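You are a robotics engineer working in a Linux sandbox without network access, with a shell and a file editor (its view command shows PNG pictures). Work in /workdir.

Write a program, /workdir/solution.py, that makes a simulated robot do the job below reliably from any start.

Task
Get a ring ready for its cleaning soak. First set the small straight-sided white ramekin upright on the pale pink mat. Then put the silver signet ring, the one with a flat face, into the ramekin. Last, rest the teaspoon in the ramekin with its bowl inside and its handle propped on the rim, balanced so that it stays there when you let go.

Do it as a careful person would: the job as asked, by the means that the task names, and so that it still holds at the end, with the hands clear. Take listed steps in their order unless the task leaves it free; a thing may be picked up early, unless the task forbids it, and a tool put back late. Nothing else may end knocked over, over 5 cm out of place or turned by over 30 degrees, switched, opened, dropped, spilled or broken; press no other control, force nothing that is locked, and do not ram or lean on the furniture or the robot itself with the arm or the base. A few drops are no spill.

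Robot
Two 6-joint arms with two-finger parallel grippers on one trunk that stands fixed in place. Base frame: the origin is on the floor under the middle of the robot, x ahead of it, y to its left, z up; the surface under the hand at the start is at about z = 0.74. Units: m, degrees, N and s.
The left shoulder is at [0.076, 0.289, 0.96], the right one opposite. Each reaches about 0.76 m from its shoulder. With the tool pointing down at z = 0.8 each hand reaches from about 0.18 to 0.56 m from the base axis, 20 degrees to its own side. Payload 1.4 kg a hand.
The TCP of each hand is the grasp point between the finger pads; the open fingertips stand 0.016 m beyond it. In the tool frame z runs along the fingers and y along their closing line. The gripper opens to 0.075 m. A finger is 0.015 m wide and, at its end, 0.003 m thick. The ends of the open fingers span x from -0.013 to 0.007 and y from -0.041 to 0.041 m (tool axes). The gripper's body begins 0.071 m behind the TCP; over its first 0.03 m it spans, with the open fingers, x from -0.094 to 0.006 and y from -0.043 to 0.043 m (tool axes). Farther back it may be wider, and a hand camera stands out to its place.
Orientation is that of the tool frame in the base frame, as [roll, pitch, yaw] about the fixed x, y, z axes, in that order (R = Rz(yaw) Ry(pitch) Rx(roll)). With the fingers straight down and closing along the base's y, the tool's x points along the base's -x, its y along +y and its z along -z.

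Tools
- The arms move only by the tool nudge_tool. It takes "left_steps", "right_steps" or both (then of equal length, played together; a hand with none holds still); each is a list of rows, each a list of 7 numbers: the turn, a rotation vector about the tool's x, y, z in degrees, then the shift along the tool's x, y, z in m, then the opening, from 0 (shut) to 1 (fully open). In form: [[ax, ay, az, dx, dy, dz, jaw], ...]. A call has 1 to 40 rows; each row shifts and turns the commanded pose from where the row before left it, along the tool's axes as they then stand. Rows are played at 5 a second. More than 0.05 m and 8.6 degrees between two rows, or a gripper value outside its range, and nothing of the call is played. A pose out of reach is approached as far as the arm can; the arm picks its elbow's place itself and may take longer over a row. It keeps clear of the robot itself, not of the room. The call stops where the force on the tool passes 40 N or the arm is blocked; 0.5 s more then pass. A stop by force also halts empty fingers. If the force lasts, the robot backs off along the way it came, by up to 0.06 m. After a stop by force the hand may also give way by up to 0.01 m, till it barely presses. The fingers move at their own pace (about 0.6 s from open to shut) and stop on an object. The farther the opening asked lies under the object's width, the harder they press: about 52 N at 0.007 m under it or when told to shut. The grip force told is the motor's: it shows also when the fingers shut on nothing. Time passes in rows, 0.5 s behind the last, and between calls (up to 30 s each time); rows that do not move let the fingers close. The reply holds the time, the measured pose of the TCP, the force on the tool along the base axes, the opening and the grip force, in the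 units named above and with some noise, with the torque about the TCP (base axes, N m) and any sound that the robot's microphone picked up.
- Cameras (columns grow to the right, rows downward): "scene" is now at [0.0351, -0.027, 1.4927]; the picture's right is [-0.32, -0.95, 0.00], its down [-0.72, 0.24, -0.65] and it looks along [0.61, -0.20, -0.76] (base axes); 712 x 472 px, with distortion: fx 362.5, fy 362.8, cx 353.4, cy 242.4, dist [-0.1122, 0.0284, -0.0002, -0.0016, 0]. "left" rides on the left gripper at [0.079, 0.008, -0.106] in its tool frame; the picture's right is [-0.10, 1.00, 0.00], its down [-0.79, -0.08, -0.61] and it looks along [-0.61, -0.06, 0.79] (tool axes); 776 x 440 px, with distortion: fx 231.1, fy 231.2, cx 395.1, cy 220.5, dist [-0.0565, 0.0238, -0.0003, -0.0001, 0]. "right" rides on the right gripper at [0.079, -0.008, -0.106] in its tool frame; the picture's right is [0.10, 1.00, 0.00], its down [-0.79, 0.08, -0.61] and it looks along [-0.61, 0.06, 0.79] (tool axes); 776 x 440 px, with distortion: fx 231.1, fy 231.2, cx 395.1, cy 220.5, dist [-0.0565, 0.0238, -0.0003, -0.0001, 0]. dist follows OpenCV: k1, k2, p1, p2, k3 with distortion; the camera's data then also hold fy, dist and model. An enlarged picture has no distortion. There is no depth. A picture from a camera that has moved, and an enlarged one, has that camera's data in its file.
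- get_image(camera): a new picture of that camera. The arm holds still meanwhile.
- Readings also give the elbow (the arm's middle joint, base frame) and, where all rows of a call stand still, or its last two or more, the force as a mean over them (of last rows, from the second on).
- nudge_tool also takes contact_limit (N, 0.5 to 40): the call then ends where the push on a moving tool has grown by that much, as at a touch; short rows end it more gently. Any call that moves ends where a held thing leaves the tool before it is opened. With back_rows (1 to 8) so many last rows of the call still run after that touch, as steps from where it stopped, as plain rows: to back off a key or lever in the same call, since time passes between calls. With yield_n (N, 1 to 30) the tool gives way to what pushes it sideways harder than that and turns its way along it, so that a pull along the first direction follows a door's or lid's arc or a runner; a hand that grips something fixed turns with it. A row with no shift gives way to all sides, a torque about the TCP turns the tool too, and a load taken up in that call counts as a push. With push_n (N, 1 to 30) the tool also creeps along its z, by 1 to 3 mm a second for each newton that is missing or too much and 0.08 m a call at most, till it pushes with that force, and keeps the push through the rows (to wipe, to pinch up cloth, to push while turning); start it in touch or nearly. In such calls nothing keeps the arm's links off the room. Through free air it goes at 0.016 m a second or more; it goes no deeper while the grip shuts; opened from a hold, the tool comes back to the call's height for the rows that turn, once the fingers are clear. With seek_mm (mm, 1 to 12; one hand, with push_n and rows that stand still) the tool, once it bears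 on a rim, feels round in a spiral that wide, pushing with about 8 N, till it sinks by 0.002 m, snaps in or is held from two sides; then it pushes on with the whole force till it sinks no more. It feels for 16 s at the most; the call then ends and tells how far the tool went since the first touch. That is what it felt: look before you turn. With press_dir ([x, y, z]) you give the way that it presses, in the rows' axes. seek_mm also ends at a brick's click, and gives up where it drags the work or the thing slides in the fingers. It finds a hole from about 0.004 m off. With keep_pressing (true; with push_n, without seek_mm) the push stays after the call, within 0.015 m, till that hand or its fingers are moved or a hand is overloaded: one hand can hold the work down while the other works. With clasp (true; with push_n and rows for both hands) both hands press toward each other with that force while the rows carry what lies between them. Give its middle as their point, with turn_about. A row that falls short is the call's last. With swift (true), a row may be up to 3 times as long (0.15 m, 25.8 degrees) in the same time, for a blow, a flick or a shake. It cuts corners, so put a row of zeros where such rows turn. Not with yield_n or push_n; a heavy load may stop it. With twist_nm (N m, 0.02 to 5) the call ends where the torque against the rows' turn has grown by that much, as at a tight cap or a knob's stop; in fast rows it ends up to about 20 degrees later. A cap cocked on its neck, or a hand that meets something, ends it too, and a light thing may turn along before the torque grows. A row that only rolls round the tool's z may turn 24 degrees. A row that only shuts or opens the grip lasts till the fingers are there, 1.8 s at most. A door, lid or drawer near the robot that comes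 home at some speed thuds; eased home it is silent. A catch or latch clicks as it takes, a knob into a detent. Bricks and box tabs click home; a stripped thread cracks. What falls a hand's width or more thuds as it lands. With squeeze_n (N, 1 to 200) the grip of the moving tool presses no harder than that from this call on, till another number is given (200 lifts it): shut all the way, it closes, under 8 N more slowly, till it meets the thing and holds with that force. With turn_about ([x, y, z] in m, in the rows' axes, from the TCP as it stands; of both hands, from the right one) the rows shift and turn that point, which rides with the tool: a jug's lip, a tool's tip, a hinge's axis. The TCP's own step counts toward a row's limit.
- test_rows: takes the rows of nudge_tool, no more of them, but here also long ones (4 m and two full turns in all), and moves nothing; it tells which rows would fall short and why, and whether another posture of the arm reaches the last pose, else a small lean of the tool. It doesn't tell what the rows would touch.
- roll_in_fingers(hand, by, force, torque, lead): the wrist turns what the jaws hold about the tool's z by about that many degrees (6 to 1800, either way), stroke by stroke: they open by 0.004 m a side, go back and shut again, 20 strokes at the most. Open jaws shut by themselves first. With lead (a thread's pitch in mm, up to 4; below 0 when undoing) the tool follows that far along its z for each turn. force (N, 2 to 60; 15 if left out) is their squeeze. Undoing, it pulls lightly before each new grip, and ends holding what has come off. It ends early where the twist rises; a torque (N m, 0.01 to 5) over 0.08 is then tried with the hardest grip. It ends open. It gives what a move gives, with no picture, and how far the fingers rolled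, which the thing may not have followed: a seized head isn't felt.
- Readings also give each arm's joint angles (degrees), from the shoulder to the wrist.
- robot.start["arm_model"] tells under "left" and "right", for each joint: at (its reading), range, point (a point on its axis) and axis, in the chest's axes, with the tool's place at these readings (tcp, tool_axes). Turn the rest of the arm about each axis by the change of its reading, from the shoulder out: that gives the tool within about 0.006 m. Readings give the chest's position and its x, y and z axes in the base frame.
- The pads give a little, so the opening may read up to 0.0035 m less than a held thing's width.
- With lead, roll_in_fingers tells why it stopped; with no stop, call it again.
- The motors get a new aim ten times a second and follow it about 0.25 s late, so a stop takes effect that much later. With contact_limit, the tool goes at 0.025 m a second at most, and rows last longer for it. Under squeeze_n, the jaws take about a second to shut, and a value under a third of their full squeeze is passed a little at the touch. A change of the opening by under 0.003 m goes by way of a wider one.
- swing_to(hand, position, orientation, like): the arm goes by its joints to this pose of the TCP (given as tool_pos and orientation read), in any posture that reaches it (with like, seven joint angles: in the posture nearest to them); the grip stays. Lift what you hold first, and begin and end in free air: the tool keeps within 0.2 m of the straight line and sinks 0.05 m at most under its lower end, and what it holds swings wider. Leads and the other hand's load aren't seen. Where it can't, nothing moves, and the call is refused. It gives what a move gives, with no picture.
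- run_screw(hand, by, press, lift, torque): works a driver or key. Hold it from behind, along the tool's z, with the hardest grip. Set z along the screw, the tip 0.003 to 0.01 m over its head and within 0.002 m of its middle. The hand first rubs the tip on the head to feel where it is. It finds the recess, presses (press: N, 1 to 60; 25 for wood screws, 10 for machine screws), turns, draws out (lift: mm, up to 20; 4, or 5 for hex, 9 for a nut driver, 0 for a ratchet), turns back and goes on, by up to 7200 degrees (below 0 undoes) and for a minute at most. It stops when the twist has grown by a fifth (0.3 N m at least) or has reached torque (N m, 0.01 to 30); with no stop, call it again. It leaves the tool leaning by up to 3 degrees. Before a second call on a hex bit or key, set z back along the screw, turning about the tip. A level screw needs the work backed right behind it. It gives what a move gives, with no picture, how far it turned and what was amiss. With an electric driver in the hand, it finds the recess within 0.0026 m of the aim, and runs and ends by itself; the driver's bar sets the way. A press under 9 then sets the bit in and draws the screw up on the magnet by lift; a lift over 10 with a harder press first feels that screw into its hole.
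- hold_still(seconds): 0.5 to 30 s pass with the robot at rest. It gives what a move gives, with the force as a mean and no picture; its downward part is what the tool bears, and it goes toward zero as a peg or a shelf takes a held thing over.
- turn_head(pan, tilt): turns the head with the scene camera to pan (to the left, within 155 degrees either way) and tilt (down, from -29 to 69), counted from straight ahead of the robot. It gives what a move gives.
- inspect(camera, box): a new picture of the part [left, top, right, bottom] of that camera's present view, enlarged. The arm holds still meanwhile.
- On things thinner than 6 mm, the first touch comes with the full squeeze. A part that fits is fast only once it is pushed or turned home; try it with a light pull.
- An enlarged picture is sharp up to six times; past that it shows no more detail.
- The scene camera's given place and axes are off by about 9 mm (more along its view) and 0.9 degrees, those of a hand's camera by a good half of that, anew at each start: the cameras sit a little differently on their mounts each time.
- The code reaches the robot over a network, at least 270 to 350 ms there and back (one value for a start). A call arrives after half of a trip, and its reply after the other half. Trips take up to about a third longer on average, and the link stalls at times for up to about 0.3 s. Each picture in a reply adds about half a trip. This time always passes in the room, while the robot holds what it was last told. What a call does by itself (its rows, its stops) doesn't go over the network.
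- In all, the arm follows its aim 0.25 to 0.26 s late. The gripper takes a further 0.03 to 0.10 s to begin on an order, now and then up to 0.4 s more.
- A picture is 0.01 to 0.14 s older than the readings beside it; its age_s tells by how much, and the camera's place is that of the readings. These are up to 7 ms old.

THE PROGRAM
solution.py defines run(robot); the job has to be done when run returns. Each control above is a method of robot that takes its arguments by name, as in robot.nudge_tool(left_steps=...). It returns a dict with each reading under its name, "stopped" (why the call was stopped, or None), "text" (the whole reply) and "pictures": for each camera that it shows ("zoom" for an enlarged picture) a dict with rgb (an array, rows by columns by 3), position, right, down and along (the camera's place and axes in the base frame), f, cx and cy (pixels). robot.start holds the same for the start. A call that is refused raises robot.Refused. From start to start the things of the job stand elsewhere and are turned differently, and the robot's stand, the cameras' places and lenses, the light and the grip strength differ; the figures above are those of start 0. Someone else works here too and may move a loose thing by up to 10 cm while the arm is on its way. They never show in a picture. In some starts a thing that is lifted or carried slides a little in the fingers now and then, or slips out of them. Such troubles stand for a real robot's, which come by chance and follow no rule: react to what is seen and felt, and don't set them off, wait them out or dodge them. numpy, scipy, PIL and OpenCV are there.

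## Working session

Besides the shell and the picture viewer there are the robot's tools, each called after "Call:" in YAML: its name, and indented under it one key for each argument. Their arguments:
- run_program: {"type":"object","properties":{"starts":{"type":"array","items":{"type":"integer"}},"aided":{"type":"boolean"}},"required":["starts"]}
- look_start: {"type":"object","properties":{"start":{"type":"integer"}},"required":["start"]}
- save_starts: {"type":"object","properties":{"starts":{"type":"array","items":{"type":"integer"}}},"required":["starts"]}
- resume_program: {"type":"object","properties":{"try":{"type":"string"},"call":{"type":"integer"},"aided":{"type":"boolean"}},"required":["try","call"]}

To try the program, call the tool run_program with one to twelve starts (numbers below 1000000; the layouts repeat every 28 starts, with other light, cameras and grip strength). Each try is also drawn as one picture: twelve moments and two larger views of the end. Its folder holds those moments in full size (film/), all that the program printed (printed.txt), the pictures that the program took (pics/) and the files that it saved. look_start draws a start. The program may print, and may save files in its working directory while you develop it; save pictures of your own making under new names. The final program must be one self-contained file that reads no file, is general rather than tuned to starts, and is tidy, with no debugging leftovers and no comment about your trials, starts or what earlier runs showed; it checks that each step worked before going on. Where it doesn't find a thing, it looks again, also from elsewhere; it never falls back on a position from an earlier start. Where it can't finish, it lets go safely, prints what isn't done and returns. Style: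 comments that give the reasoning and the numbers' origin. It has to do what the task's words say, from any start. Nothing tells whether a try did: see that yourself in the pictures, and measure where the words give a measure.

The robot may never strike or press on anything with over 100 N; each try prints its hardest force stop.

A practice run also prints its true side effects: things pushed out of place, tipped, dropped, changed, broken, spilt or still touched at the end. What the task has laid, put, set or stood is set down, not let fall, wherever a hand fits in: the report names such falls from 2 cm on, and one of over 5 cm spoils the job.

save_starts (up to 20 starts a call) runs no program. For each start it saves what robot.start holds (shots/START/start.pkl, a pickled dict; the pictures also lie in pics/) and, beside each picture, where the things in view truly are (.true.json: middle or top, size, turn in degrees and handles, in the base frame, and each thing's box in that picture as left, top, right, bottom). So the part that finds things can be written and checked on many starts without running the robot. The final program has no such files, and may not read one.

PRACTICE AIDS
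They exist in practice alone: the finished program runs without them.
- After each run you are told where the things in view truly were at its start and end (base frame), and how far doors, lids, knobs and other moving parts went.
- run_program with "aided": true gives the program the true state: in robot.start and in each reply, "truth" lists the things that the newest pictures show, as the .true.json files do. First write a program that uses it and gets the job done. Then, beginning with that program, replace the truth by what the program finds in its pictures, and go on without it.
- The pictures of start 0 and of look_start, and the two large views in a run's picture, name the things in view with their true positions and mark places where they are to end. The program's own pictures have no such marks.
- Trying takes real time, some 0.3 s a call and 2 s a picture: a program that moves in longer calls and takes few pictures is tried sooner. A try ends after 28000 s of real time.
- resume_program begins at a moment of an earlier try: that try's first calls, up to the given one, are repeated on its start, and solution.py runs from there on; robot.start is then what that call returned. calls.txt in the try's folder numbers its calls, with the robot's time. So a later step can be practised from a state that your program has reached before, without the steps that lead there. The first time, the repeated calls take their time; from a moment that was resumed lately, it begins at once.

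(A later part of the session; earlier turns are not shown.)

View /workdir/v/a.jpg

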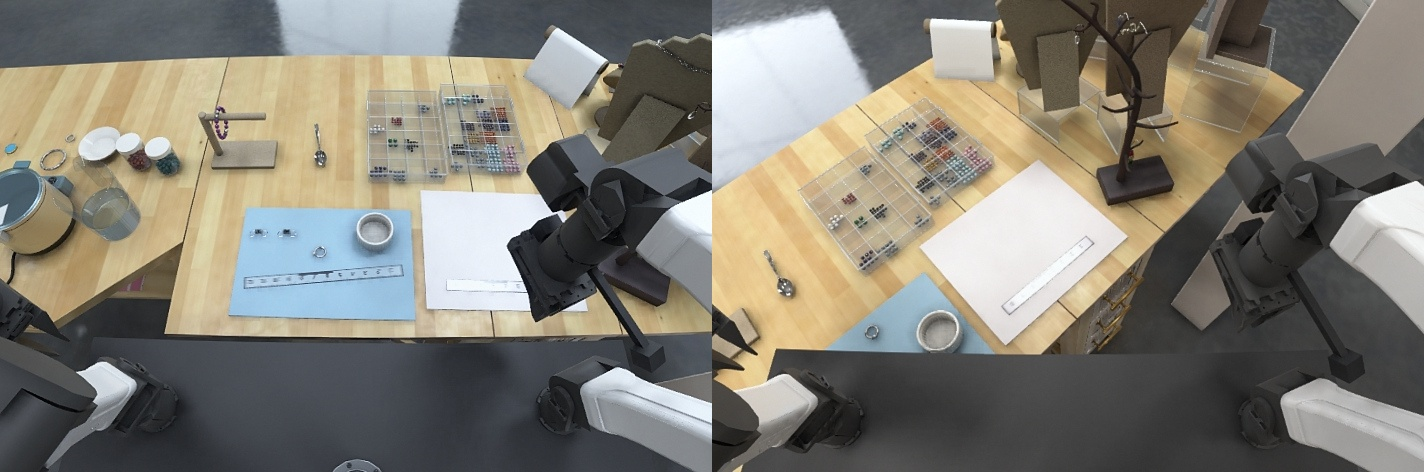

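```bash
cd /workdir; cat build.sh; wc -l src/*.py; cat src/a_head.py src/b_eyes.py
```

```text
cd /workdir/src; cat a_head.py b_eyes.py c_arm.py d_bench.py e_job.py > /workdir/dev/prog.py
if [ "$1" = final ]; then cp /workdir/dev/prog.py /workdir/solution.py; else cat /workdir/dev/prog.py /workdir/dev/tail.py > /workdir/solution.py; fi
  165 src/a_head.py
  223 src/b_eyes.py
  222 src/c_arm.py
   87 src/d_bench.py
  474 src/e_job.py
 1171 total
"""Ramekin onto the pink mat, signet ring into it, teaspoon propped on its rim.

The program goes round one loop: park the arms, survey the bench with the head camera,
and do the first step that the survey shows to be undone. A slip or a thing that has been
moved merely ends the present round, and the last round is the check of the finished job.

The arms' readings are some millimetres and degrees off, so the two mats serve as
landmarks: each hand picture is fitted to their edges, which tells where that hand truly is.

Units are m and degrees. A pose is [x, y, z, heading, tilt, lean] in the base frame.
A hand's pose is that of the point between its fingertips. With all angles at zero the
fingers point down, close along y and have their camera on the -x side; tilt swings the
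fingertips away from the camera's side, and lean lowers one finger against the other.
"""
from collections import namedtuple
from itertools import product
from operator import itemgetter

import cv2
import numpy as np
from scipy.ndimage import binary_fill_holes, distance_transform_edt, map_coordinates, maximum_filter
from scipy.optimize import least_squares
from scipy.spatial.transform import Rotation


class Setback(Exception):
    """A step did not go as planned, and the bench has to be looked at afresh."""


# ---------------------------------------------------------------- geometry

def turn(vector):
    """Rotation matrix of a rotation vector."""
    return Rotation.from_rotvec(vector, degrees=True).as_matrix()


def turn_vector(matrix):
    return Rotation.from_matrix(matrix).as_rotvec(degrees=True)


def wrap(angle):
    return (angle + 180) % 360 - 180


def bearing(offset):
    return np.degrees(np.arctan2(offset[..., 1], offset[..., 0]))


def apart(a, b):
    """Distance as seen from above."""
    return np.linalg.norm(np.asarray(a)[..., :2] - np.asarray(b)[..., :2], axis=-1)


def grid(*values):
    """All combinations of the values given for each coordinate, one to a row."""
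    return np.array(list(product(*map(np.atleast_1d, values))), float)


def frame(pose):
    """Rotation matrices of poses. Like the next four, it takes arrays of poses too."""
    angles = np.reshape(pose, (-1, 6))[:, [3, 5, 4]] * [1, 1, -1]
    matrices = Rotation.from_euler('ZXY', angles, degrees=True).as_matrix()
    return matrices.reshape(*np.shape(pose)[:-1], 3, 3)


def as_pose(position, matrix):
    angles = Rotation.from_matrix(matrix.reshape(-1, 3, 3)).as_euler('ZXY', degrees=True)
    return np.concatenate([position, (angles[:, [0, 2, 1]] * [1, -1, 1]).reshape(position.shape)], -1)


def compose(a, b):
    """Pose b, given in the frame of pose a, in the base frame."""
    return as_pose(a[..., :3] + (frame(a) @ b[..., :3, None])[..., 0], frame(a) @ frame(b))


def invert(pose):
    back = frame(pose).swapaxes(-1, -2)
    return as_pose(-(back @ pose[..., :3, None])[..., 0], back)


def place(pose, points):
    """Points, given in the frame of a pose, in the base frame."""
    moved = points.reshape(-1, 3) @ frame(pose).swapaxes(-1, -2) + pose[..., None, :3]
    return moved.reshape(pose.shape[:-1] + points.shape)


def raised(pose, height):
    return pose + np.array([0, 0, height, 0, 0, 0])


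def edges(corners, step):
    """Points along a line of corners, each paired with one just ahead to give its direction.

    Outlines run counter-clockwise as the camera sees them.
    """
    corners, pairs = np.asarray(corners, float), []
    for a, b in zip(corners, corners[1:]):
        length = np.linalg.norm(b - a)
        count = max(1, round(length / step))
        at = a + np.outer((np.arange(count) + 0.5) / count, b - a)
        pairs.append(np.stack([at, at + 1e-4 * (b - a) / length], 1))
    return np.concatenate(pairs)


def circle(radius, z, count):
    angle = np.linspace(0, 2 * np.pi, count + 1)
    return edges(np.c_[radius * np.cos(angle), radius * np.sin(angle), np.full(count + 1, z)], 1)


# ---------------------------------------------------------------- measures
# Sizes of the things and of the fingers were measured in calibrated close-up pictures.

TABLE, MAT = 0.740, 0.744                       # heights of the bench top and of the mats' tops
MAT_SIZES = np.array([[0.360, 0.245], [0.325, 0.275]])                      # blue, pink
MAT_OUTLINES = [edges([(x, y, 0), (-x, y, 0), (-x, -y, 0), (x, -y, 0), (x, y, 0)], 0.006) for x, y in MAT_SIZES / 2]
RIM, FLOOR = 0.035, 0.008                       # the ramekin's rim and floor above its foot
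RIM_INSIDE, RIM_OUTSIDE, FLOOR_RADIUS = 0.032, 0.037, 0.030

# A finger, by height above its end: its thickness, and how far its slanting back edge
# reaches in x. Its straight front edge stands at x = FRONT.
FINGER = np.array([[0.000, 0.0025, 0.005], [0.015, 0.005, 0.014], [0.027, 0.0072, 0.023],
                   [0.040, 0.0126, 0.036], [0.055, 0.019, 0.057], [0.087, 0.030, 0.095]])
FRONT = -0.006
FULL_OPENING = 0.075
CAMERA_BOX = grid([-0.105, -0.055], [-0.03, 0.03], [0.10, 0.15])
TIP = np.array([0.001, 0.0, 0.016])             # between the fingertips, in the tool frame
DOWN = np.diag([-1.0, 1.0, -1.0])               # the tool frame at zero angles


def finger_corners(opening):
    """Corners of the fingers' cross-sections in the hand's frame, as [finger, level, corner]."""
    return np.array([[[(x, side * (opening / 2 + out), up) for x in (FRONT, back) for out in (0, thick)]
                      for up, thick, back in FINGER] for side in (-1, 1)])


# The teaspoon as it lies, from the bowl's tip to the handle's end: x from the middle of
# the bowl, half the width, and the height of the edge.
SPOON_PROFILE = np.array([
    [-0.023, 0.002, 0.0075], [-0.019, 0.0072, 0.008], [-0.010, 0.012, 0.009], [0.001, 0.014, 0.010],
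    [0.011, 0.0127, 0.011], [0.018, 0.009, 0.0115], [0.023, 0.003, 0.012], [0.034, 0.002, 0.012],
    [0.046, 0.0024, 0.0105], [0.066, 0.003, 0.006], [0.086, 0.004, 0.003], [0.108, 0.0043, 0.002],
    [0.114, 0.003, 0.003], [0.116, 0.000, 0.003]])


def spoon_edges(profile):
    return np.concatenate([edges(profile * [1, -1, 1], 0.003), edges(profile[::-1], 0.003)])


# parts: pieces of the outline that must all be seen, each with the way that brightness
#     steps outward across it (0 where it may go either way, as on mirror-like metal)
# level: height of the first part; round: whether every heading looks the same
# least: the score that will do where the thing is expected; it mostly gets 0.5 to 0.85
# clutter: the best score that anything else on the bench gets in a search for it
Shape = namedtuple('Shape', 'parts level round least clutter')
RAMEKIN_SHAPE = Shape([(circle(RIM_INSIDE, 0.034, 60), 1), (circle(RIM_OUTSIDE, 0.034, 60), 0)],
                      0.034, True, 0.42, 0.36)
RING_SHAPE = Shape([(circle(0.0122, 0.003, 40), 0), (circle(0.009, 0.003, 32), 0)],
                   0.003, True, 0.35, 0.42)
SPOON_SHAPE = Shape([(spoon_edges(SPOON_PROFILE[:7]), 0), (spoon_edges(SPOON_PROFILE[6:]), 0)],
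                    0.010, False, 0.42, 0.46)
HELD_SPOON_SHAPE = SPOON_SHAPE._replace(parts=[(spoon_edges(SPOON_PROFILE[:9]), 0)])     # bowl and neck


def outline_of(shape, pose):
    return place(pose, np.concatenate([part[::2] for part, _ in shape.parts]))


# ---------------------------------------------------------------- pictures

def sample(image, pixels):
    return map_coordinates(image, [pixels[..., 1], pixels[..., 0]], order=1, cval=np.nan)


class View:
    """A picture with its camera. Fits correct position and axes; clear is 0 behind the fingers."""

    def __init__(self, picture):
        self.rgb = np.asarray(picture['rgb'], np.float32)
        self.clear = np.ones(self.rgb.shape[:2], np.float32)
        self.position = np.array(picture['position'], float)
        axes = np.column_stack([picture['right'], picture['down'], picture['along']])
        self.axes = Rotation.from_matrix(axes).as_matrix()
        self.focal = np.array([picture['f'], picture.get('fy', picture['f'])])
        self.middle = np.array([picture['cx'], picture['cy']])
        self.distortion = picture.get('dist', np.zeros(5))

    def project(self, points, position=None, axes=None):
        """Pixels of points, optionally for another place of the camera (OpenCV's lens model)."""
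        if position is None:
            position, axes = self.position, self.axes
        ray = (points - position) @ axes
        x, y = np.moveaxis(ray[..., :2] / np.maximum(ray[..., 2:], 0.01), -1, 0)
        k1, k2, p1, p2, k3 = self.distortion
        r = x * x + y * y
        radial = 1 + r * (k1 + r * (k2 + r * k3))
        bent = [x * radial + 2 * p1 * x * y + p2 * (r + 2 * x * x),
                y * radial + 2 * p2 * x * y + p1 * (r + 2 * y * y)]
        return np.stack(bent, -1) * self.focal + self.middle

    def warmth(self):
        """log(red / blue), which shadows leave alone; nan on dark things, which are no surface.

        The blue mat reads about -0.2, the pink one 0.07 and wood 0.5, give or take 0.15 of cast.
        """
        rgb = cv2.GaussianBlur(self.rgb, (0, 0), 0.7) + 8
        return np.where(rgb.max(2) > 95, np.log(rgb[..., 0] / rgb[..., 2]), np.nan)

    def resample(self, image, points, outside):
        pixels = np.clip(self.project(points), -9, 9999).astype(np.float32)
        return cv2.remap(image, pixels, None, cv2.INTER_LINEAR, borderValue=outside)


def fit_edges(image, outline, doubt, spans, accept):
    """The parameters that lay outline(parameters) on edges where the image rises outward.

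    Each round looks for the edges within a shorter span (pixels) across the outline.
    doubt is the parameters' covariance; what the picture leaves open stays at zero.
    accept(inside, outside) sorts out edges of other things.
    Returns the parameters, what is left of the doubt, and which points fit.
    """
    root, found = np.linalg.cholesky(doubt), np.zeros(len(doubt))
    for span in spans:
        at, ahead = outline(root @ found).swapaxes(0, 1)
        normal = (ahead - at)[:, ::-1] * [-1, 1]
        normal /= np.linalg.norm(normal, axis=1, keepdims=True) + 1e-12
        offsets = np.arange(-span - 3, span + 3.1, 0.25)
        values = sample(image, at[:, None] + offsets[:, None] * normal[:, None])
        rise = np.where(accept(values[:, :-24], values[:, 24:]), values[:, 15:-9] - values[:, 9:-15], 0)
        rise = np.nan_to_num(rise)
        seen = rise.max(1) > 0.05
        edge = at + offsets[12:-12][rise.argmax(1), None] * normal
        scale = max(span / 4, 0.8)

        def misfit(x):
            return ((outline(root @ x)[:, 0] - edge) * normal).sum(1)

        # Cauchy's loss tames stray points. The points of one edge err together, by about
        # a pixel, so it takes some twenty of them to count as one measurement.
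        def residuals(x):
            off = misfit(x)[seen] / scale
            return np.r_[scale * np.sign(off) * np.sqrt(np.log1p(off ** 2) / 20), x]

        result = least_squares(residuals, found, diff_step=1e-4)
        found = result.x
    left = root @ np.linalg.inv(result.jac.T @ result.jac) @ root.T
    return root @ found, left, seen & (np.abs(misfit(found)) < 1.5)


def fit_mats(view, scene, doubt, spans):
    """Fit scene(parameters) = (camera position, camera axes, outline of the mats) to the picture."""
    def outline(x):
        position, axes, points = scene(x)
        # Where a mat's side faces the camera, its colour ends at the foot of that side.
        facing = np.cross(position - points[:, 0], points[:, 1] - points[:, 0])[:, 2] > 0
        return view.project(points - facing[:, None, None] * [0, 0, MAT - TABLE], position, axes)

    return fit_edges(view.warmth(), outline, doubt, spans,
                     lambda mat, wood: (wood > 0.2) & (mat < 0.28) & (wood - mat > 0.17))


def square(centre, half, pixel, z):
    """Points of a level square, as [index along x, index along y]."""
    steps = np.arange(-half, half, pixel)
    x, y = np.meshgrid(centre[0] + steps, centre[1] + steps, indexing='ij')
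    return np.stack([x, y, np.full_like(x, z)], -1)


def guess_mats(view):
    """Rough poses of the mats: rectangles of their sizes that are cooler than the wood around."""
    pixel = 0.004
    points = square([0.3, 0.0], 0.7, pixel, MAT)
    warm = np.clip(np.nan_to_num(view.resample(view.warmth(), points, np.nan) - 0.28), -0.5, 0.2)
    window, mats = square([0, 0], 60.5 * pixel, pixel, 0) + [pixel / 2, pixel / 2, 0], []
    for size in MAT_SIZES:
        best = (-np.inf, None)
        for heading in range(0, 180, 3):
            beyond = beyond_mat(np.array([0, 0, 0, heading, 0, 0.0]), size, window)
            band = np.sign(beyond) * (np.abs(beyond) < 0.016)
            score = cv2.filter2D(warm, -1, band / np.abs(band).sum(), borderType=cv2.BORDER_CONSTANT)
            if score.max() > best[0]:
                best = (score.max(), np.r_[points.reshape(-1, 3)[score.argmax()], heading, 0, 0])
        mats.append(best[1])
        # The blue mat stands out most and is found first; blanked, it leaves the pink one.
        warm[beyond_mat(best[1], size, points) < 0.004] = 0
    return np.array(mats)


def beyond_mat(mat, size, points):
    """How far points lie outside a mat; negative on it."""
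    return (np.abs(((points - mat[:3]) @ frame(mat))[..., :2]) - size / 2).max(-1)


class Chart:
    """Part of a picture redrawn from above, for matching outlines by their direction.

    Directions, unlike shades, are the same under any light and on mirror-like metal.
    Places and directions in the chart are complex numbers x + iy.
    """
    PIXEL = 0.0008

    def __init__(self, view, centre, half, z):
        self.eye, self.z = view.position, z
        self.points = square(centre, half, self.PIXEL, z)
        self.seen = cv2.erode(view.resample(view.clear, self.points, 0), np.ones((5, 5))) > 0.99
        self.seen[[0, -1]] = self.seen[:, [0, -1]] = False
        rgb = view.resample(view.rgb, self.points, 0)
        light = cv2.GaussianBlur(np.log(rgb + 20), (0, 0), 0.7)
        slope = np.gradient(light, axis=0) + 1j * np.gradient(light, axis=1)
        # Slopes well under 4 % a pixel are grain and soft shadow, and hardly count.
        power = (np.abs(slope) ** 2).sum(2) + 3 * 0.04 ** 2
        self.rising = self.seen * slope.sum(2) / np.sqrt(3 * power)
        self.crossing = self.seen * (slope ** 2).sum(2) / power
        # Bench and mats are pale and plain; the robot, the drawers and the bead boxes are not.
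        self.bare = self.seen * (rgb.max(2) > 110) * (1 - np.abs(self.crossing))

    def flatten(self, points, z):
        """Where the rays to these points cross the level z."""
        ray = points - self.eye
        at = self.eye + ray * (z - self.eye[2]) / ray[..., 2:]
        return at[..., 0] + 1j * at[..., 1]

    def trace(self, outline, outward=0):
        """Pixel indices of an outline, or of a line that far outside it, and its outward normals."""
        at = self.flatten(outline, self.z)
        normal = 1j * (at[..., 0] - at[..., 1]) / np.abs(at[..., 0] - at[..., 1])
        pixel = (at[..., 0] + outward * normal - complex(*self.points[0, 0, :2])) / self.PIXEL
        index = [np.clip(np.rint(part), 0, len(self.seen) - 1).astype(int) for part in (pixel.real, pixel.imag)]
        return tuple(index), normal

    def score(self, shape, poses, ramekin=None):
        """How well the shape fits at each pose: 0 for nothing, 1 for a perfect outline.

        Given a ramekin, the shape is taken to be in it, partly hidden by its wall.
        """
        total = 1
        for outline, sign in shape.parts:
            outline = place(poses, outline)
            index, normal = self.trace(outline)
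            seen = self.seen[index]
            if ramekin is not None:
                rim = ramekin[2] + RIM
                through = np.abs(self.flatten(outline[..., 0, :], rim) - complex(*ramekin[:2]))
                seen = seen & ((through < RIM_INSIDE - 0.002) | (outline[..., 0, 2] > rim - 0.002))
            agree = sign * self.rising[index] / normal if sign else self.crossing[index] / normal ** 2
            mean = (agree.real * seen).sum(-1) / np.maximum(seen.sum(-1), 0.5 * seen.shape[-1])
            total = total * np.maximum(mean, 0)
        return total ** (1 / len(shape.parts))

    def best(self, shape, poses, ramekin=None):
        """The best of the poses, and its score."""
        scores = self.score(shape, poses, ramekin)
        return poses[scores.argmax()], scores.max()

    def refine(self, shape, poses, ramekin=None):
        """The best pose at or near the given ones, and its score."""
        nearby = grid(range(-2, 3), range(-2, 3), 0, 0 if shape.round else range(-2, 3), 0, 0)
        for step in (1, 0.5, 0.25):
            poses = self.best(shape, poses, ramekin)[0] + step * nearby * [0.001, 0.001, 0, 1, 0, 0]
        return self.best(shape, poses, ramekin)

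    def near(self, shape, pose, reach, ramekin=None):
        """The best fit within reach of a pose, and within 12 degrees of its heading."""
        steps = np.arange(-reach, reach + 1e-4, 0.0015)
        return self.refine(shape, pose + grid(steps, steps, 0, 0 if shape.round else range(-12, 13, 3), 0, 0),
                           ramekin)

    def anywhere(self, shape, allowed):
        """Fits of a thing that lies flat, each with its score, less up to 0.2 for clutter all round it.

        The thing's first part alone points out where to try.
        """
        outline, sign = shape.parts[0]
        middle, hits = len(self.seen) // 2, 0
        for heading in [0] if shape.round else range(0, 180, 20):
            pose = raised(np.r_[self.points[middle, middle], heading, 0, 0], -shape.level)
            (i, j), normal = self.trace(place(pose, outline))
            kernel = np.zeros((101, 101), complex)
            np.add.at(kernel, (i - middle + 50, j - middle + 50), sign * normal if sign else normal ** 2)
            field = self.rising if sign else self.crossing
            hits = np.maximum(hits, sum(cv2.filter2D(part(field).astype(np.float32), -1, part(kernel))
                                        for part in (np.real, np.imag)))
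        peaks = (hits == maximum_filter(hits, 15)) & (hits > 0)
        spots = self.points[peaks][np.argsort(-hits[peaks])] - [0, 0, shape.level]
        steps = [-0.002, 0, 0.002]
        tries = grid(steps, steps, 0, 0 if shape.round else range(0, 360, 3), 0, 0)
        fits = [self.refine(shape, np.r_[spot, 0, 0, 0] + tries) for spot in spots[allowed(spots)][:20]]
        return [(pose, score - 0.2 * (1 - self.bare[self.trace(outline_of(shape, pose), 0.012)[0]].mean()))
                for pose, score in fits]
```

```bash
cd /workdir; cat src/c_arm.py
```

```text
# ---------------------------------------------------------------- arms

class Arm:
    """One arm. Its poses are true ones: the readings, corrected by its errors.

    The errors are the offsets of the six joints, and the shift of the bench as the head
    camera sees it. A Kalman filter learns them from the hand's pictures of the mats.
    """
    JOINTS = [0, 1, 3, 4, 5, 6]                 # of the seven readings; the third never moves
    # How large the errors are, and how much they change between two postures, by a fit to many pictures.
    DOUBT = np.diag([1.3, 0.5, 0.5, 2.0, 2.0, 2.0, 0.012, 0.012, 0.003]) ** 2
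    DRIFT = np.diag([0.2, 0.1, 0.1, 0.3, 0.3, 0.3, 0.002, 0.002, 0.0012]) ** 2
    BEARING = 8                                 # N upward; friction alone reads up to 4

    def __init__(self, robot, side):
        self.robot, self.side = robot, side
        model = robot.start['arm_model'][side]
        chest, origin = np.array(robot.start['chest axes']).T, np.array(robot.start['chest position'])
        self.zero, self.limits = (np.array(model[key])[self.JOINTS] for key in ('at', 'range'))
        self.pivots = np.array(model['point'])[self.JOINTS] @ chest.T + origin
        self.hinges = np.array(model['axis'])[self.JOINTS] @ chest.T
        self.hinges /= np.linalg.norm(self.hinges, axis=1, keepdims=True)
        self.shoulder = self.pivots[0]
        self.tool_zero = Rotation.from_matrix(chest @ np.array(model['tool_axes']).T).as_matrix()
        self.tip_zero = chest @ model['tcp'] + origin + self.tool_zero @ TIP
        self.errors, self.doubt = np.zeros(9), self.DOUBT
        self.jaw, self.located, self.astray = FULL_OPENING, False, False
        self.read(robot.start)
        self.aim = (self.tip, self.tool)
        # The camera's place and axes in the hand's frame, as told; calibrate() corrects the place.
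        view, hand = View(robot.start['pictures'][side]), self.tool @ DOWN
        self.lens, self.lens_axes = (view.position - self.tip) @ hand, hand.T @ view.axes
        self.lens_error, self.calibrated = np.zeros(3), False
        self.calibrate(view)

    def read(self, reply):
        self.tool = Rotation.from_euler('xyz', reply[self.side + '_orientation'], degrees=True).as_matrix()
        self.tip = reply[self.side + '_tool_pos'] + self.tool @ TIP
        self.angles = np.array(reply[self.side + '_joint angles'])[self.JOINTS]
        self.opening, self.push = reply[self.side + '_gripper_width'], reply[self.side + '_ft_force'][2]

    def correction(self, angles, errors):
        """The shift and the turn from the hand as read to the true hand, in this posture."""
        tips, tools = self.forward(np.array([angles, angles + errors[:6]]))[:2]
        return tips[1] - tips[0] + errors[6:], tools[1] @ tools[0].T

    @property
    def pose(self):
        shift, skew = self.correction(self.angles, self.errors)
        return self.unwind(as_pose(self.tip + shift, skew @ self.tool @ DOWN))

    def unwind(self, poses):
        """Poses with the heading counted from the way that the arm points, as the wrist turns."""
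        poses = np.array(poses, float)
        outward = bearing(poses[..., :3] - self.shoulder)
        poses[..., 3] = outward + wrap(poses[..., 3] - outward)
        return poses

    def forward(self, angles):
        """For rows of joint angles: the tips, the tool frames, and the joints' pivots and axes."""
        matrix, offset = np.tile(np.eye(3), (len(angles), 1, 1)), np.zeros((len(angles), 3))
        pivots, hinges = [], []
        for pivot, hinge, angle in zip(self.pivots, self.hinges, (angles - self.zero).T):
            pivots.append(matrix @ pivot + offset)
            hinges.append(matrix @ hinge)
            matrix = matrix @ turn(np.outer(angle, hinge))
            offset = pivots[-1] - matrix @ pivot
        return (matrix @ self.tip_zero + offset, matrix @ self.tool_zero,
                np.stack(pivots, 1), np.stack(hinges, 1))

    def inverse(self, poses):
        """Joint angles for rows of poses, and by how much each pose is missed.

        Damped least squares, led there from the first posture so that elbow and wrist never flip.
        A radian of error counts as 0.2 m, the length of the hand.
        """
        angles, home = np.tile(self.zero, (len(poses), 1)), np.r_[self.tip_zero, 0, 0, 0]
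        for share in np.minimum(np.arange(1, 21) / 10, 1):
            goal = home + (self.unwind(poses) - home) * share
            tips, tools, pivots, hinges = self.forward(angles + self.errors[:6])
            twist = turn_vector(frame(goal) @ DOWN @ tools.swapaxes(1, 2))
            error = np.hstack([goal[:, :3] - self.errors[6:] - tips, 0.2 * np.radians(twist)])
            effect = np.concatenate([np.cross(hinges, tips[:, None] - pivots), 0.2 * hinges], 2)
            step = np.linalg.solve(effect @ effect.swapaxes(1, 2) + 2e-4 * np.eye(6), effect @ error[..., None])
            angles = np.clip(angles + np.clip(np.degrees(step[..., 0]), -20, 20), *self.limits.T)
        return angles, np.linalg.norm(error, axis=1)

    def play(self, aims, **options):
        """Command a row for each aim, which is a (tip, tool frame) as the readings would give it."""
        rows = []
        for (last_tip, last_tool), (tip, tool) in zip([self.aim, *aims], aims):
            shift = (tip - tool @ TIP - last_tip + last_tool @ TIP) @ last_tool
            rows.append(np.r_[turn_vector(last_tool.T @ tool), shift, min(1, self.jaw / FULL_OPENING)].tolist())
        reply = self.robot.nudge_tool(**{self.side + '_steps': rows}, **options)
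        self.read(reply)
        self.aim = aims[-1]
        if reply['stopped'] or 'out of reach' in reply['text']:
            # A call that ends early leaves the command about where the hand is.
            self.aim, self.astray = (self.tip, self.tool), True
            raise Setback(f"the {self.side} arm stopped ({reply['stopped'] or 'out of reach'})")

    def regain(self):
        """Rows are relative, so after a stop the command is made known again by an absolute move."""
        if self.astray:
            tip, tool = self.aim
            self.read(self.robot.swing_to(
                hand=self.side, position=(tip - tool @ TIP).tolist(), like=np.insert(self.angles, 2, 0).tolist(),
                orientation=Rotation.from_matrix(tool).as_euler('xyz', degrees=True).tolist()))
            self.astray = False

    def grip(self, opening, **options):
        self.jaw = opening
        self.play([self.aim], **options)

    def nudge(self, offset):
        self.play([(self.aim[0] + offset, self.aim[1])])

    def move(self, *goals, step=0.02):
        """Go through the poses in straight lines, by at most step and 6 degrees a row."""
        path = [self.pose]
        for goal in self.unwind(goals):
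            way = goal - path[-1]
            count = int(np.ceil(max(np.linalg.norm(way[:3]) / step, np.abs(way[3:]).sum() / 6, 1)))
            path += list(path[-1] + np.outer(np.arange(1, count + 1) / count, way))
        path = np.array(path)

        # Friction leaves each joint behind its aim, by the angles below as measured on
        # slow sweeps; the shoulder's grows with its load. Aiming that much further in the
        # way that each joint last turned cuts the error at rest from about 10 mm to 2.
        angles = self.inverse(path)[0]
        lag = np.tile([0.22, 0.25, 0.33, 0.35, 0.33, 0.28], (len(path), 1))
        lag[:, 1] += 0.85 * np.abs(np.sin(np.radians(angles[:, 1])))
        sense = np.zeros_like(angles)
        for k in range(1, len(path)):
            sense[k] = np.clip(sense[k - 1] + (angles[k] - angles[k - 1]) / 0.15, -1, 1)
        true, aimed = self.forward(angles + self.errors[:6]), self.forward(angles + sense * lag)
        tips = path[:, :3] - self.errors[6:] + aimed[0] - true[0]
        tools = aimed[1] @ true[1].swapaxes(1, 2) @ frame(path) @ DOWN
        aims = list(zip(tips, tools))
        for first in range(1, len(aims), 40):
            self.play(aims[first:first + 40])

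    def swing(self, goal):
        """Go to a pose on a spiral round the shoulder, which a straight line might graze."""
        ends = self.unwind([self.pose, goal])
        way = np.linspace(*ends, 6)
        offsets = ends[:, :3] - self.shoulder
        radius, angle = np.linspace(*apart(ends, self.shoulder), 6), np.radians(np.linspace(*bearing(offsets), 6))
        way[:, :2] = self.shoulder[:2] + radius[:, None] * np.c_[np.cos(angle), np.sin(angle)]
        self.move(*way[1:], step=0.035)

    def settle(self, pose):
        """Work off what friction has left of the sideways error, down to 1.5 mm."""
        for _ in range(3):
            if apart(self.pose, pose) > 0.0015:
                self.nudge(np.r_[(pose - self.pose)[:2], 0].clip(-0.006, 0.006))

    def touch_down(self, pose):
        """Go down to a pose at which something should bear on a surface, and on until it does.

        A hand that bears stops following its aim. The soft arm presses with about 1 N per mm,
        so the force tells of a thing that has slid in the fingers and bears early.
        """
        self.move(raised(pose, 0.012), raised(pose, 0.006), step=0.007)
        if self.push > self.BEARING:
            return
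        self.settle(pose)
        self.nudge([0, 0, np.clip(pose[2] - self.pose[2], -0.008, -0.003)])
        for _ in range(4):
            height = self.tip[2]
            if self.push < self.BEARING:
                self.nudge([0, 0, -0.003])
            if height - self.tip[2] < 0.001:
                break

    def calibrate(self, view):
        """Find where the camera truly sits, from the dark fingers' outline in its picture."""
        pieces = []
        for finger, sense in zip(finger_corners(self.opening), (-1, 1)):
            # Down the outer front edge, across the tip, and up the inner back edge.
            corners = np.r_[finger[3::-1, 1], finger[0, :1], finger[:2, 2]][::sense]
            pieces += [edges(corners, 0.001)] + 3 * [edges(finger[0, 1::-1][::sense], 0.0008)]
        outline = np.concatenate(pieces)
        brightness = np.log(cv2.GaussianBlur(view.rgb.max(2), (0, 0), 0.7) + 60)
        error, _, fitting = fit_edges(brightness, lambda x: view.project(outline, self.lens + x, self.lens_axes),
                                      np.eye(3) * 0.02 ** 2, (18, 10, 5, 2),
                                      lambda finger, around: around - finger > 0.3)
        if fitting.mean() > 0.6:
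            self.lens_error, self.calibrated = error, True

    def locate(self, view, angles, landmarks):
        """Learn from the landmarks, if any, in a picture taken in this posture, and correct its camera."""
        hand = view.axes @ self.lens_axes.T
        tip, lens = view.position - hand @ self.lens, self.lens + self.lens_error

        def scene(x):
            shift, skew = self.correction(angles, self.errors + x)
            return tip + shift + skew @ hand @ lens, skew @ hand @ self.lens_axes, landmarks

        if landmarks is not None:
            spans = (20, 10, 4, 2) if self.located else (40, 25, 10, 4, 2)
            change, doubt, fitting = fit_mats(view, scene, self.doubt + self.DRIFT, spans)
            if fitting.sum() > 40:      # a quarter of a metre of edge
                self.errors, self.doubt, self.located = self.errors + change, doubt, True
        view.position, view.axes, _ = scene(np.zeros(9))

    def look(self, landmarks=None):
        """A picture of the hand's camera. Given the landmarks, it also locates the arm anew."""
        view = View(self.robot.get_image(camera=self.side)['pictures'][self.side])
        if not self.calibrated and self.opening > 0.04:
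            self.calibrate(view)
        self.locate(view, self.angles, landmarks)
        for finger in view.project(finger_corners(self.opening), self.lens + self.lens_error, self.lens_axes):
            for piece in np.concatenate([finger[:-1], finger[1:]], 1):
                cv2.fillConvexPoly(view.clear, cv2.convexHull(np.rint(piece).astype(np.int32)), 0)
        return view


def nearer(arms, spot):
    return min(arms, key=lambda arm: apart(arm.shoulder, spot))
```

```bash
cd /workdir; cat src/d_bench.py
```

```text
# ---------------------------------------------------------------- the bench

class Bench:
    """What the head camera shows at one time: the mats, the clutter, and close-ups on demand."""
    PIXEL, HALF, CENTRE = 0.002, 0.7, np.array([0.3, 0.0])      # the maps cover both arms' reach

    def __init__(self, robot):
        self.robot, self.tiles = robot, {}
        self.view = view = View(robot.get_image(camera='scene')['pictures']['scene'])
        self.told_axes, rough = view.axes, guess_mats(view)

        # The mats' known sizes also tell the camera's height and slant. What is left of its
        # error only shifts the whole bench, and the arms' own corrections take that up.
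        def mats(x):
            return rough + x[:6].reshape(2, 3) @ np.eye(6)[[0, 1, 3]]

        def scene(x):
            return (view.position + [0, 0, x[6]], turn([x[7], x[8], 0]) @ self.told_axes,
                    np.concatenate([place(*pair) for pair in zip(mats(x), MAT_OUTLINES)]))

        change, _, fitting = fit_mats(view, scene, np.diag([0.05, 0.05, 10] * 2 + [0.03, 3, 3]) ** 2, (10, 5, 3, 2))
        view.position, view.axes, outline = scene(change)
        # A mat may reach under the robot's plate, so only edges really seen serve as landmarks.
        self.mats, self.landmarks = mats(change), outline[fitting]
        self.trusted = fitting.sum() > 230      # of 400 points; one mat alone gives at most 200
        self.map_clutter()

    def map_clutter(self):
        """Map the low things on the mats (rulers, small parts) and the high ones round them."""
        self.points = square(self.CENTRE, self.HALF, self.PIXEL, MAT)
        warmth = self.view.resample(self.view.warmth(), self.points, np.nan)
        beyond = np.array([beyond_mat(*pair, self.points) for pair in zip(self.mats, MAT_SIZES)])
        self.on_mat = beyond.min(0) < 0.006
        odd = np.isnan(warmth)
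        for on_it in beyond < -0.005:
            odd |= on_it & (np.abs(warmth - np.median(warmth[on_it & ~odd])) > 0.12)
        rgb = cv2.GaussianBlur(self.view.resample(self.view.rgb, self.points, 0), (0, 0), 0.7)
        self.low = self.on_mat & (odd | (np.hypot(*np.gradient(np.log(rgb.sum(2) + 60))) > 0.03))
        # Wood has grain and seams of its own, so on it only a loss of yellow counts: clear
        # boxes and brown stands keep about half of it, the palest planks three quarters.
        yellow = rgb[..., :2].mean(2) - rgb[..., 2]
        dull = (yellow < 0.68 * np.median(yellow[~self.on_mat & (beyond.min(0) < 0.03)])).astype(np.uint8)
        self.high = ~self.on_mat & (cv2.morphologyEx(dull, cv2.MORPH_OPEN, np.ones((3, 3))) > 0)

    def clearances(self, outline, ramekin):
        """Functions that tell how far points are from any clutter, and from high clutter.

        The thing with this outline and the ramekin are no clutter.
        """
        own = np.zeros_like(self.low)
        own[self.index(outline)] = True
        own = binary_fill_holes(distance_transform_edt(~own) * self.PIXEL < 0.011)      # with its shadow
        others = ~own & (apart(self.points, ramekin) > 0.055)
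        high = self.high & others
        rooms = [distance_transform_edt(~taken) * self.PIXEL for taken in (high | self.low & others, high)]
        return [lambda points, room=room: room[self.index(points)] for room in rooms]

    def index(self, points):
        index = np.rint((points[..., :2] - self.points[0, 0, :2]) / self.PIXEL).astype(int)
        return tuple(np.moveaxis(np.clip(index, 0, len(self.points) - 1), -1, 0))

    def off_mats(self, points):
        return np.min([beyond_mat(*pair, points) for pair in zip(self.mats, MAT_SIZES)], 0)

    def level(self, point):
        return MAT if self.off_mats(point[:3]) < 0 else TABLE

    def close_up(self, spot, times):
        """An enlarged picture round a spot."""
        key = (*np.round(spot[:2], 3), times)
        if key not in self.tiles:
            whole = np.array(self.view.rgb.shape[1::-1])
            size = whole // times
            corner = np.clip(self.view.project(spot[:3]) - size / 2, 0, whole - size).astype(int)
            box = np.r_[corner, corner + size].tolist()
            view = View(self.robot.inspect(camera='scene', box=box)['pictures']['zoom'])
            view.position, view.axes = self.view.position, self.view.axes @ self.told_axes.T @ view.axes
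            self.tiles[key] = view
        return self.tiles[key]

    def spots(self, first):
        """Middles for threefold close-ups, each about 0.35 by 0.5 m, outward from the first."""
        spots = grid([0.3, 0.48, 0.66], np.arange(-0.6, 0.61, 0.3), MAT)
        spots = spots[(self.off_mats(spots) < 0.32) & (apart(spots, first) > 0.05)]
        return [first, *spots[np.argsort(apart(spots, first))]]
```

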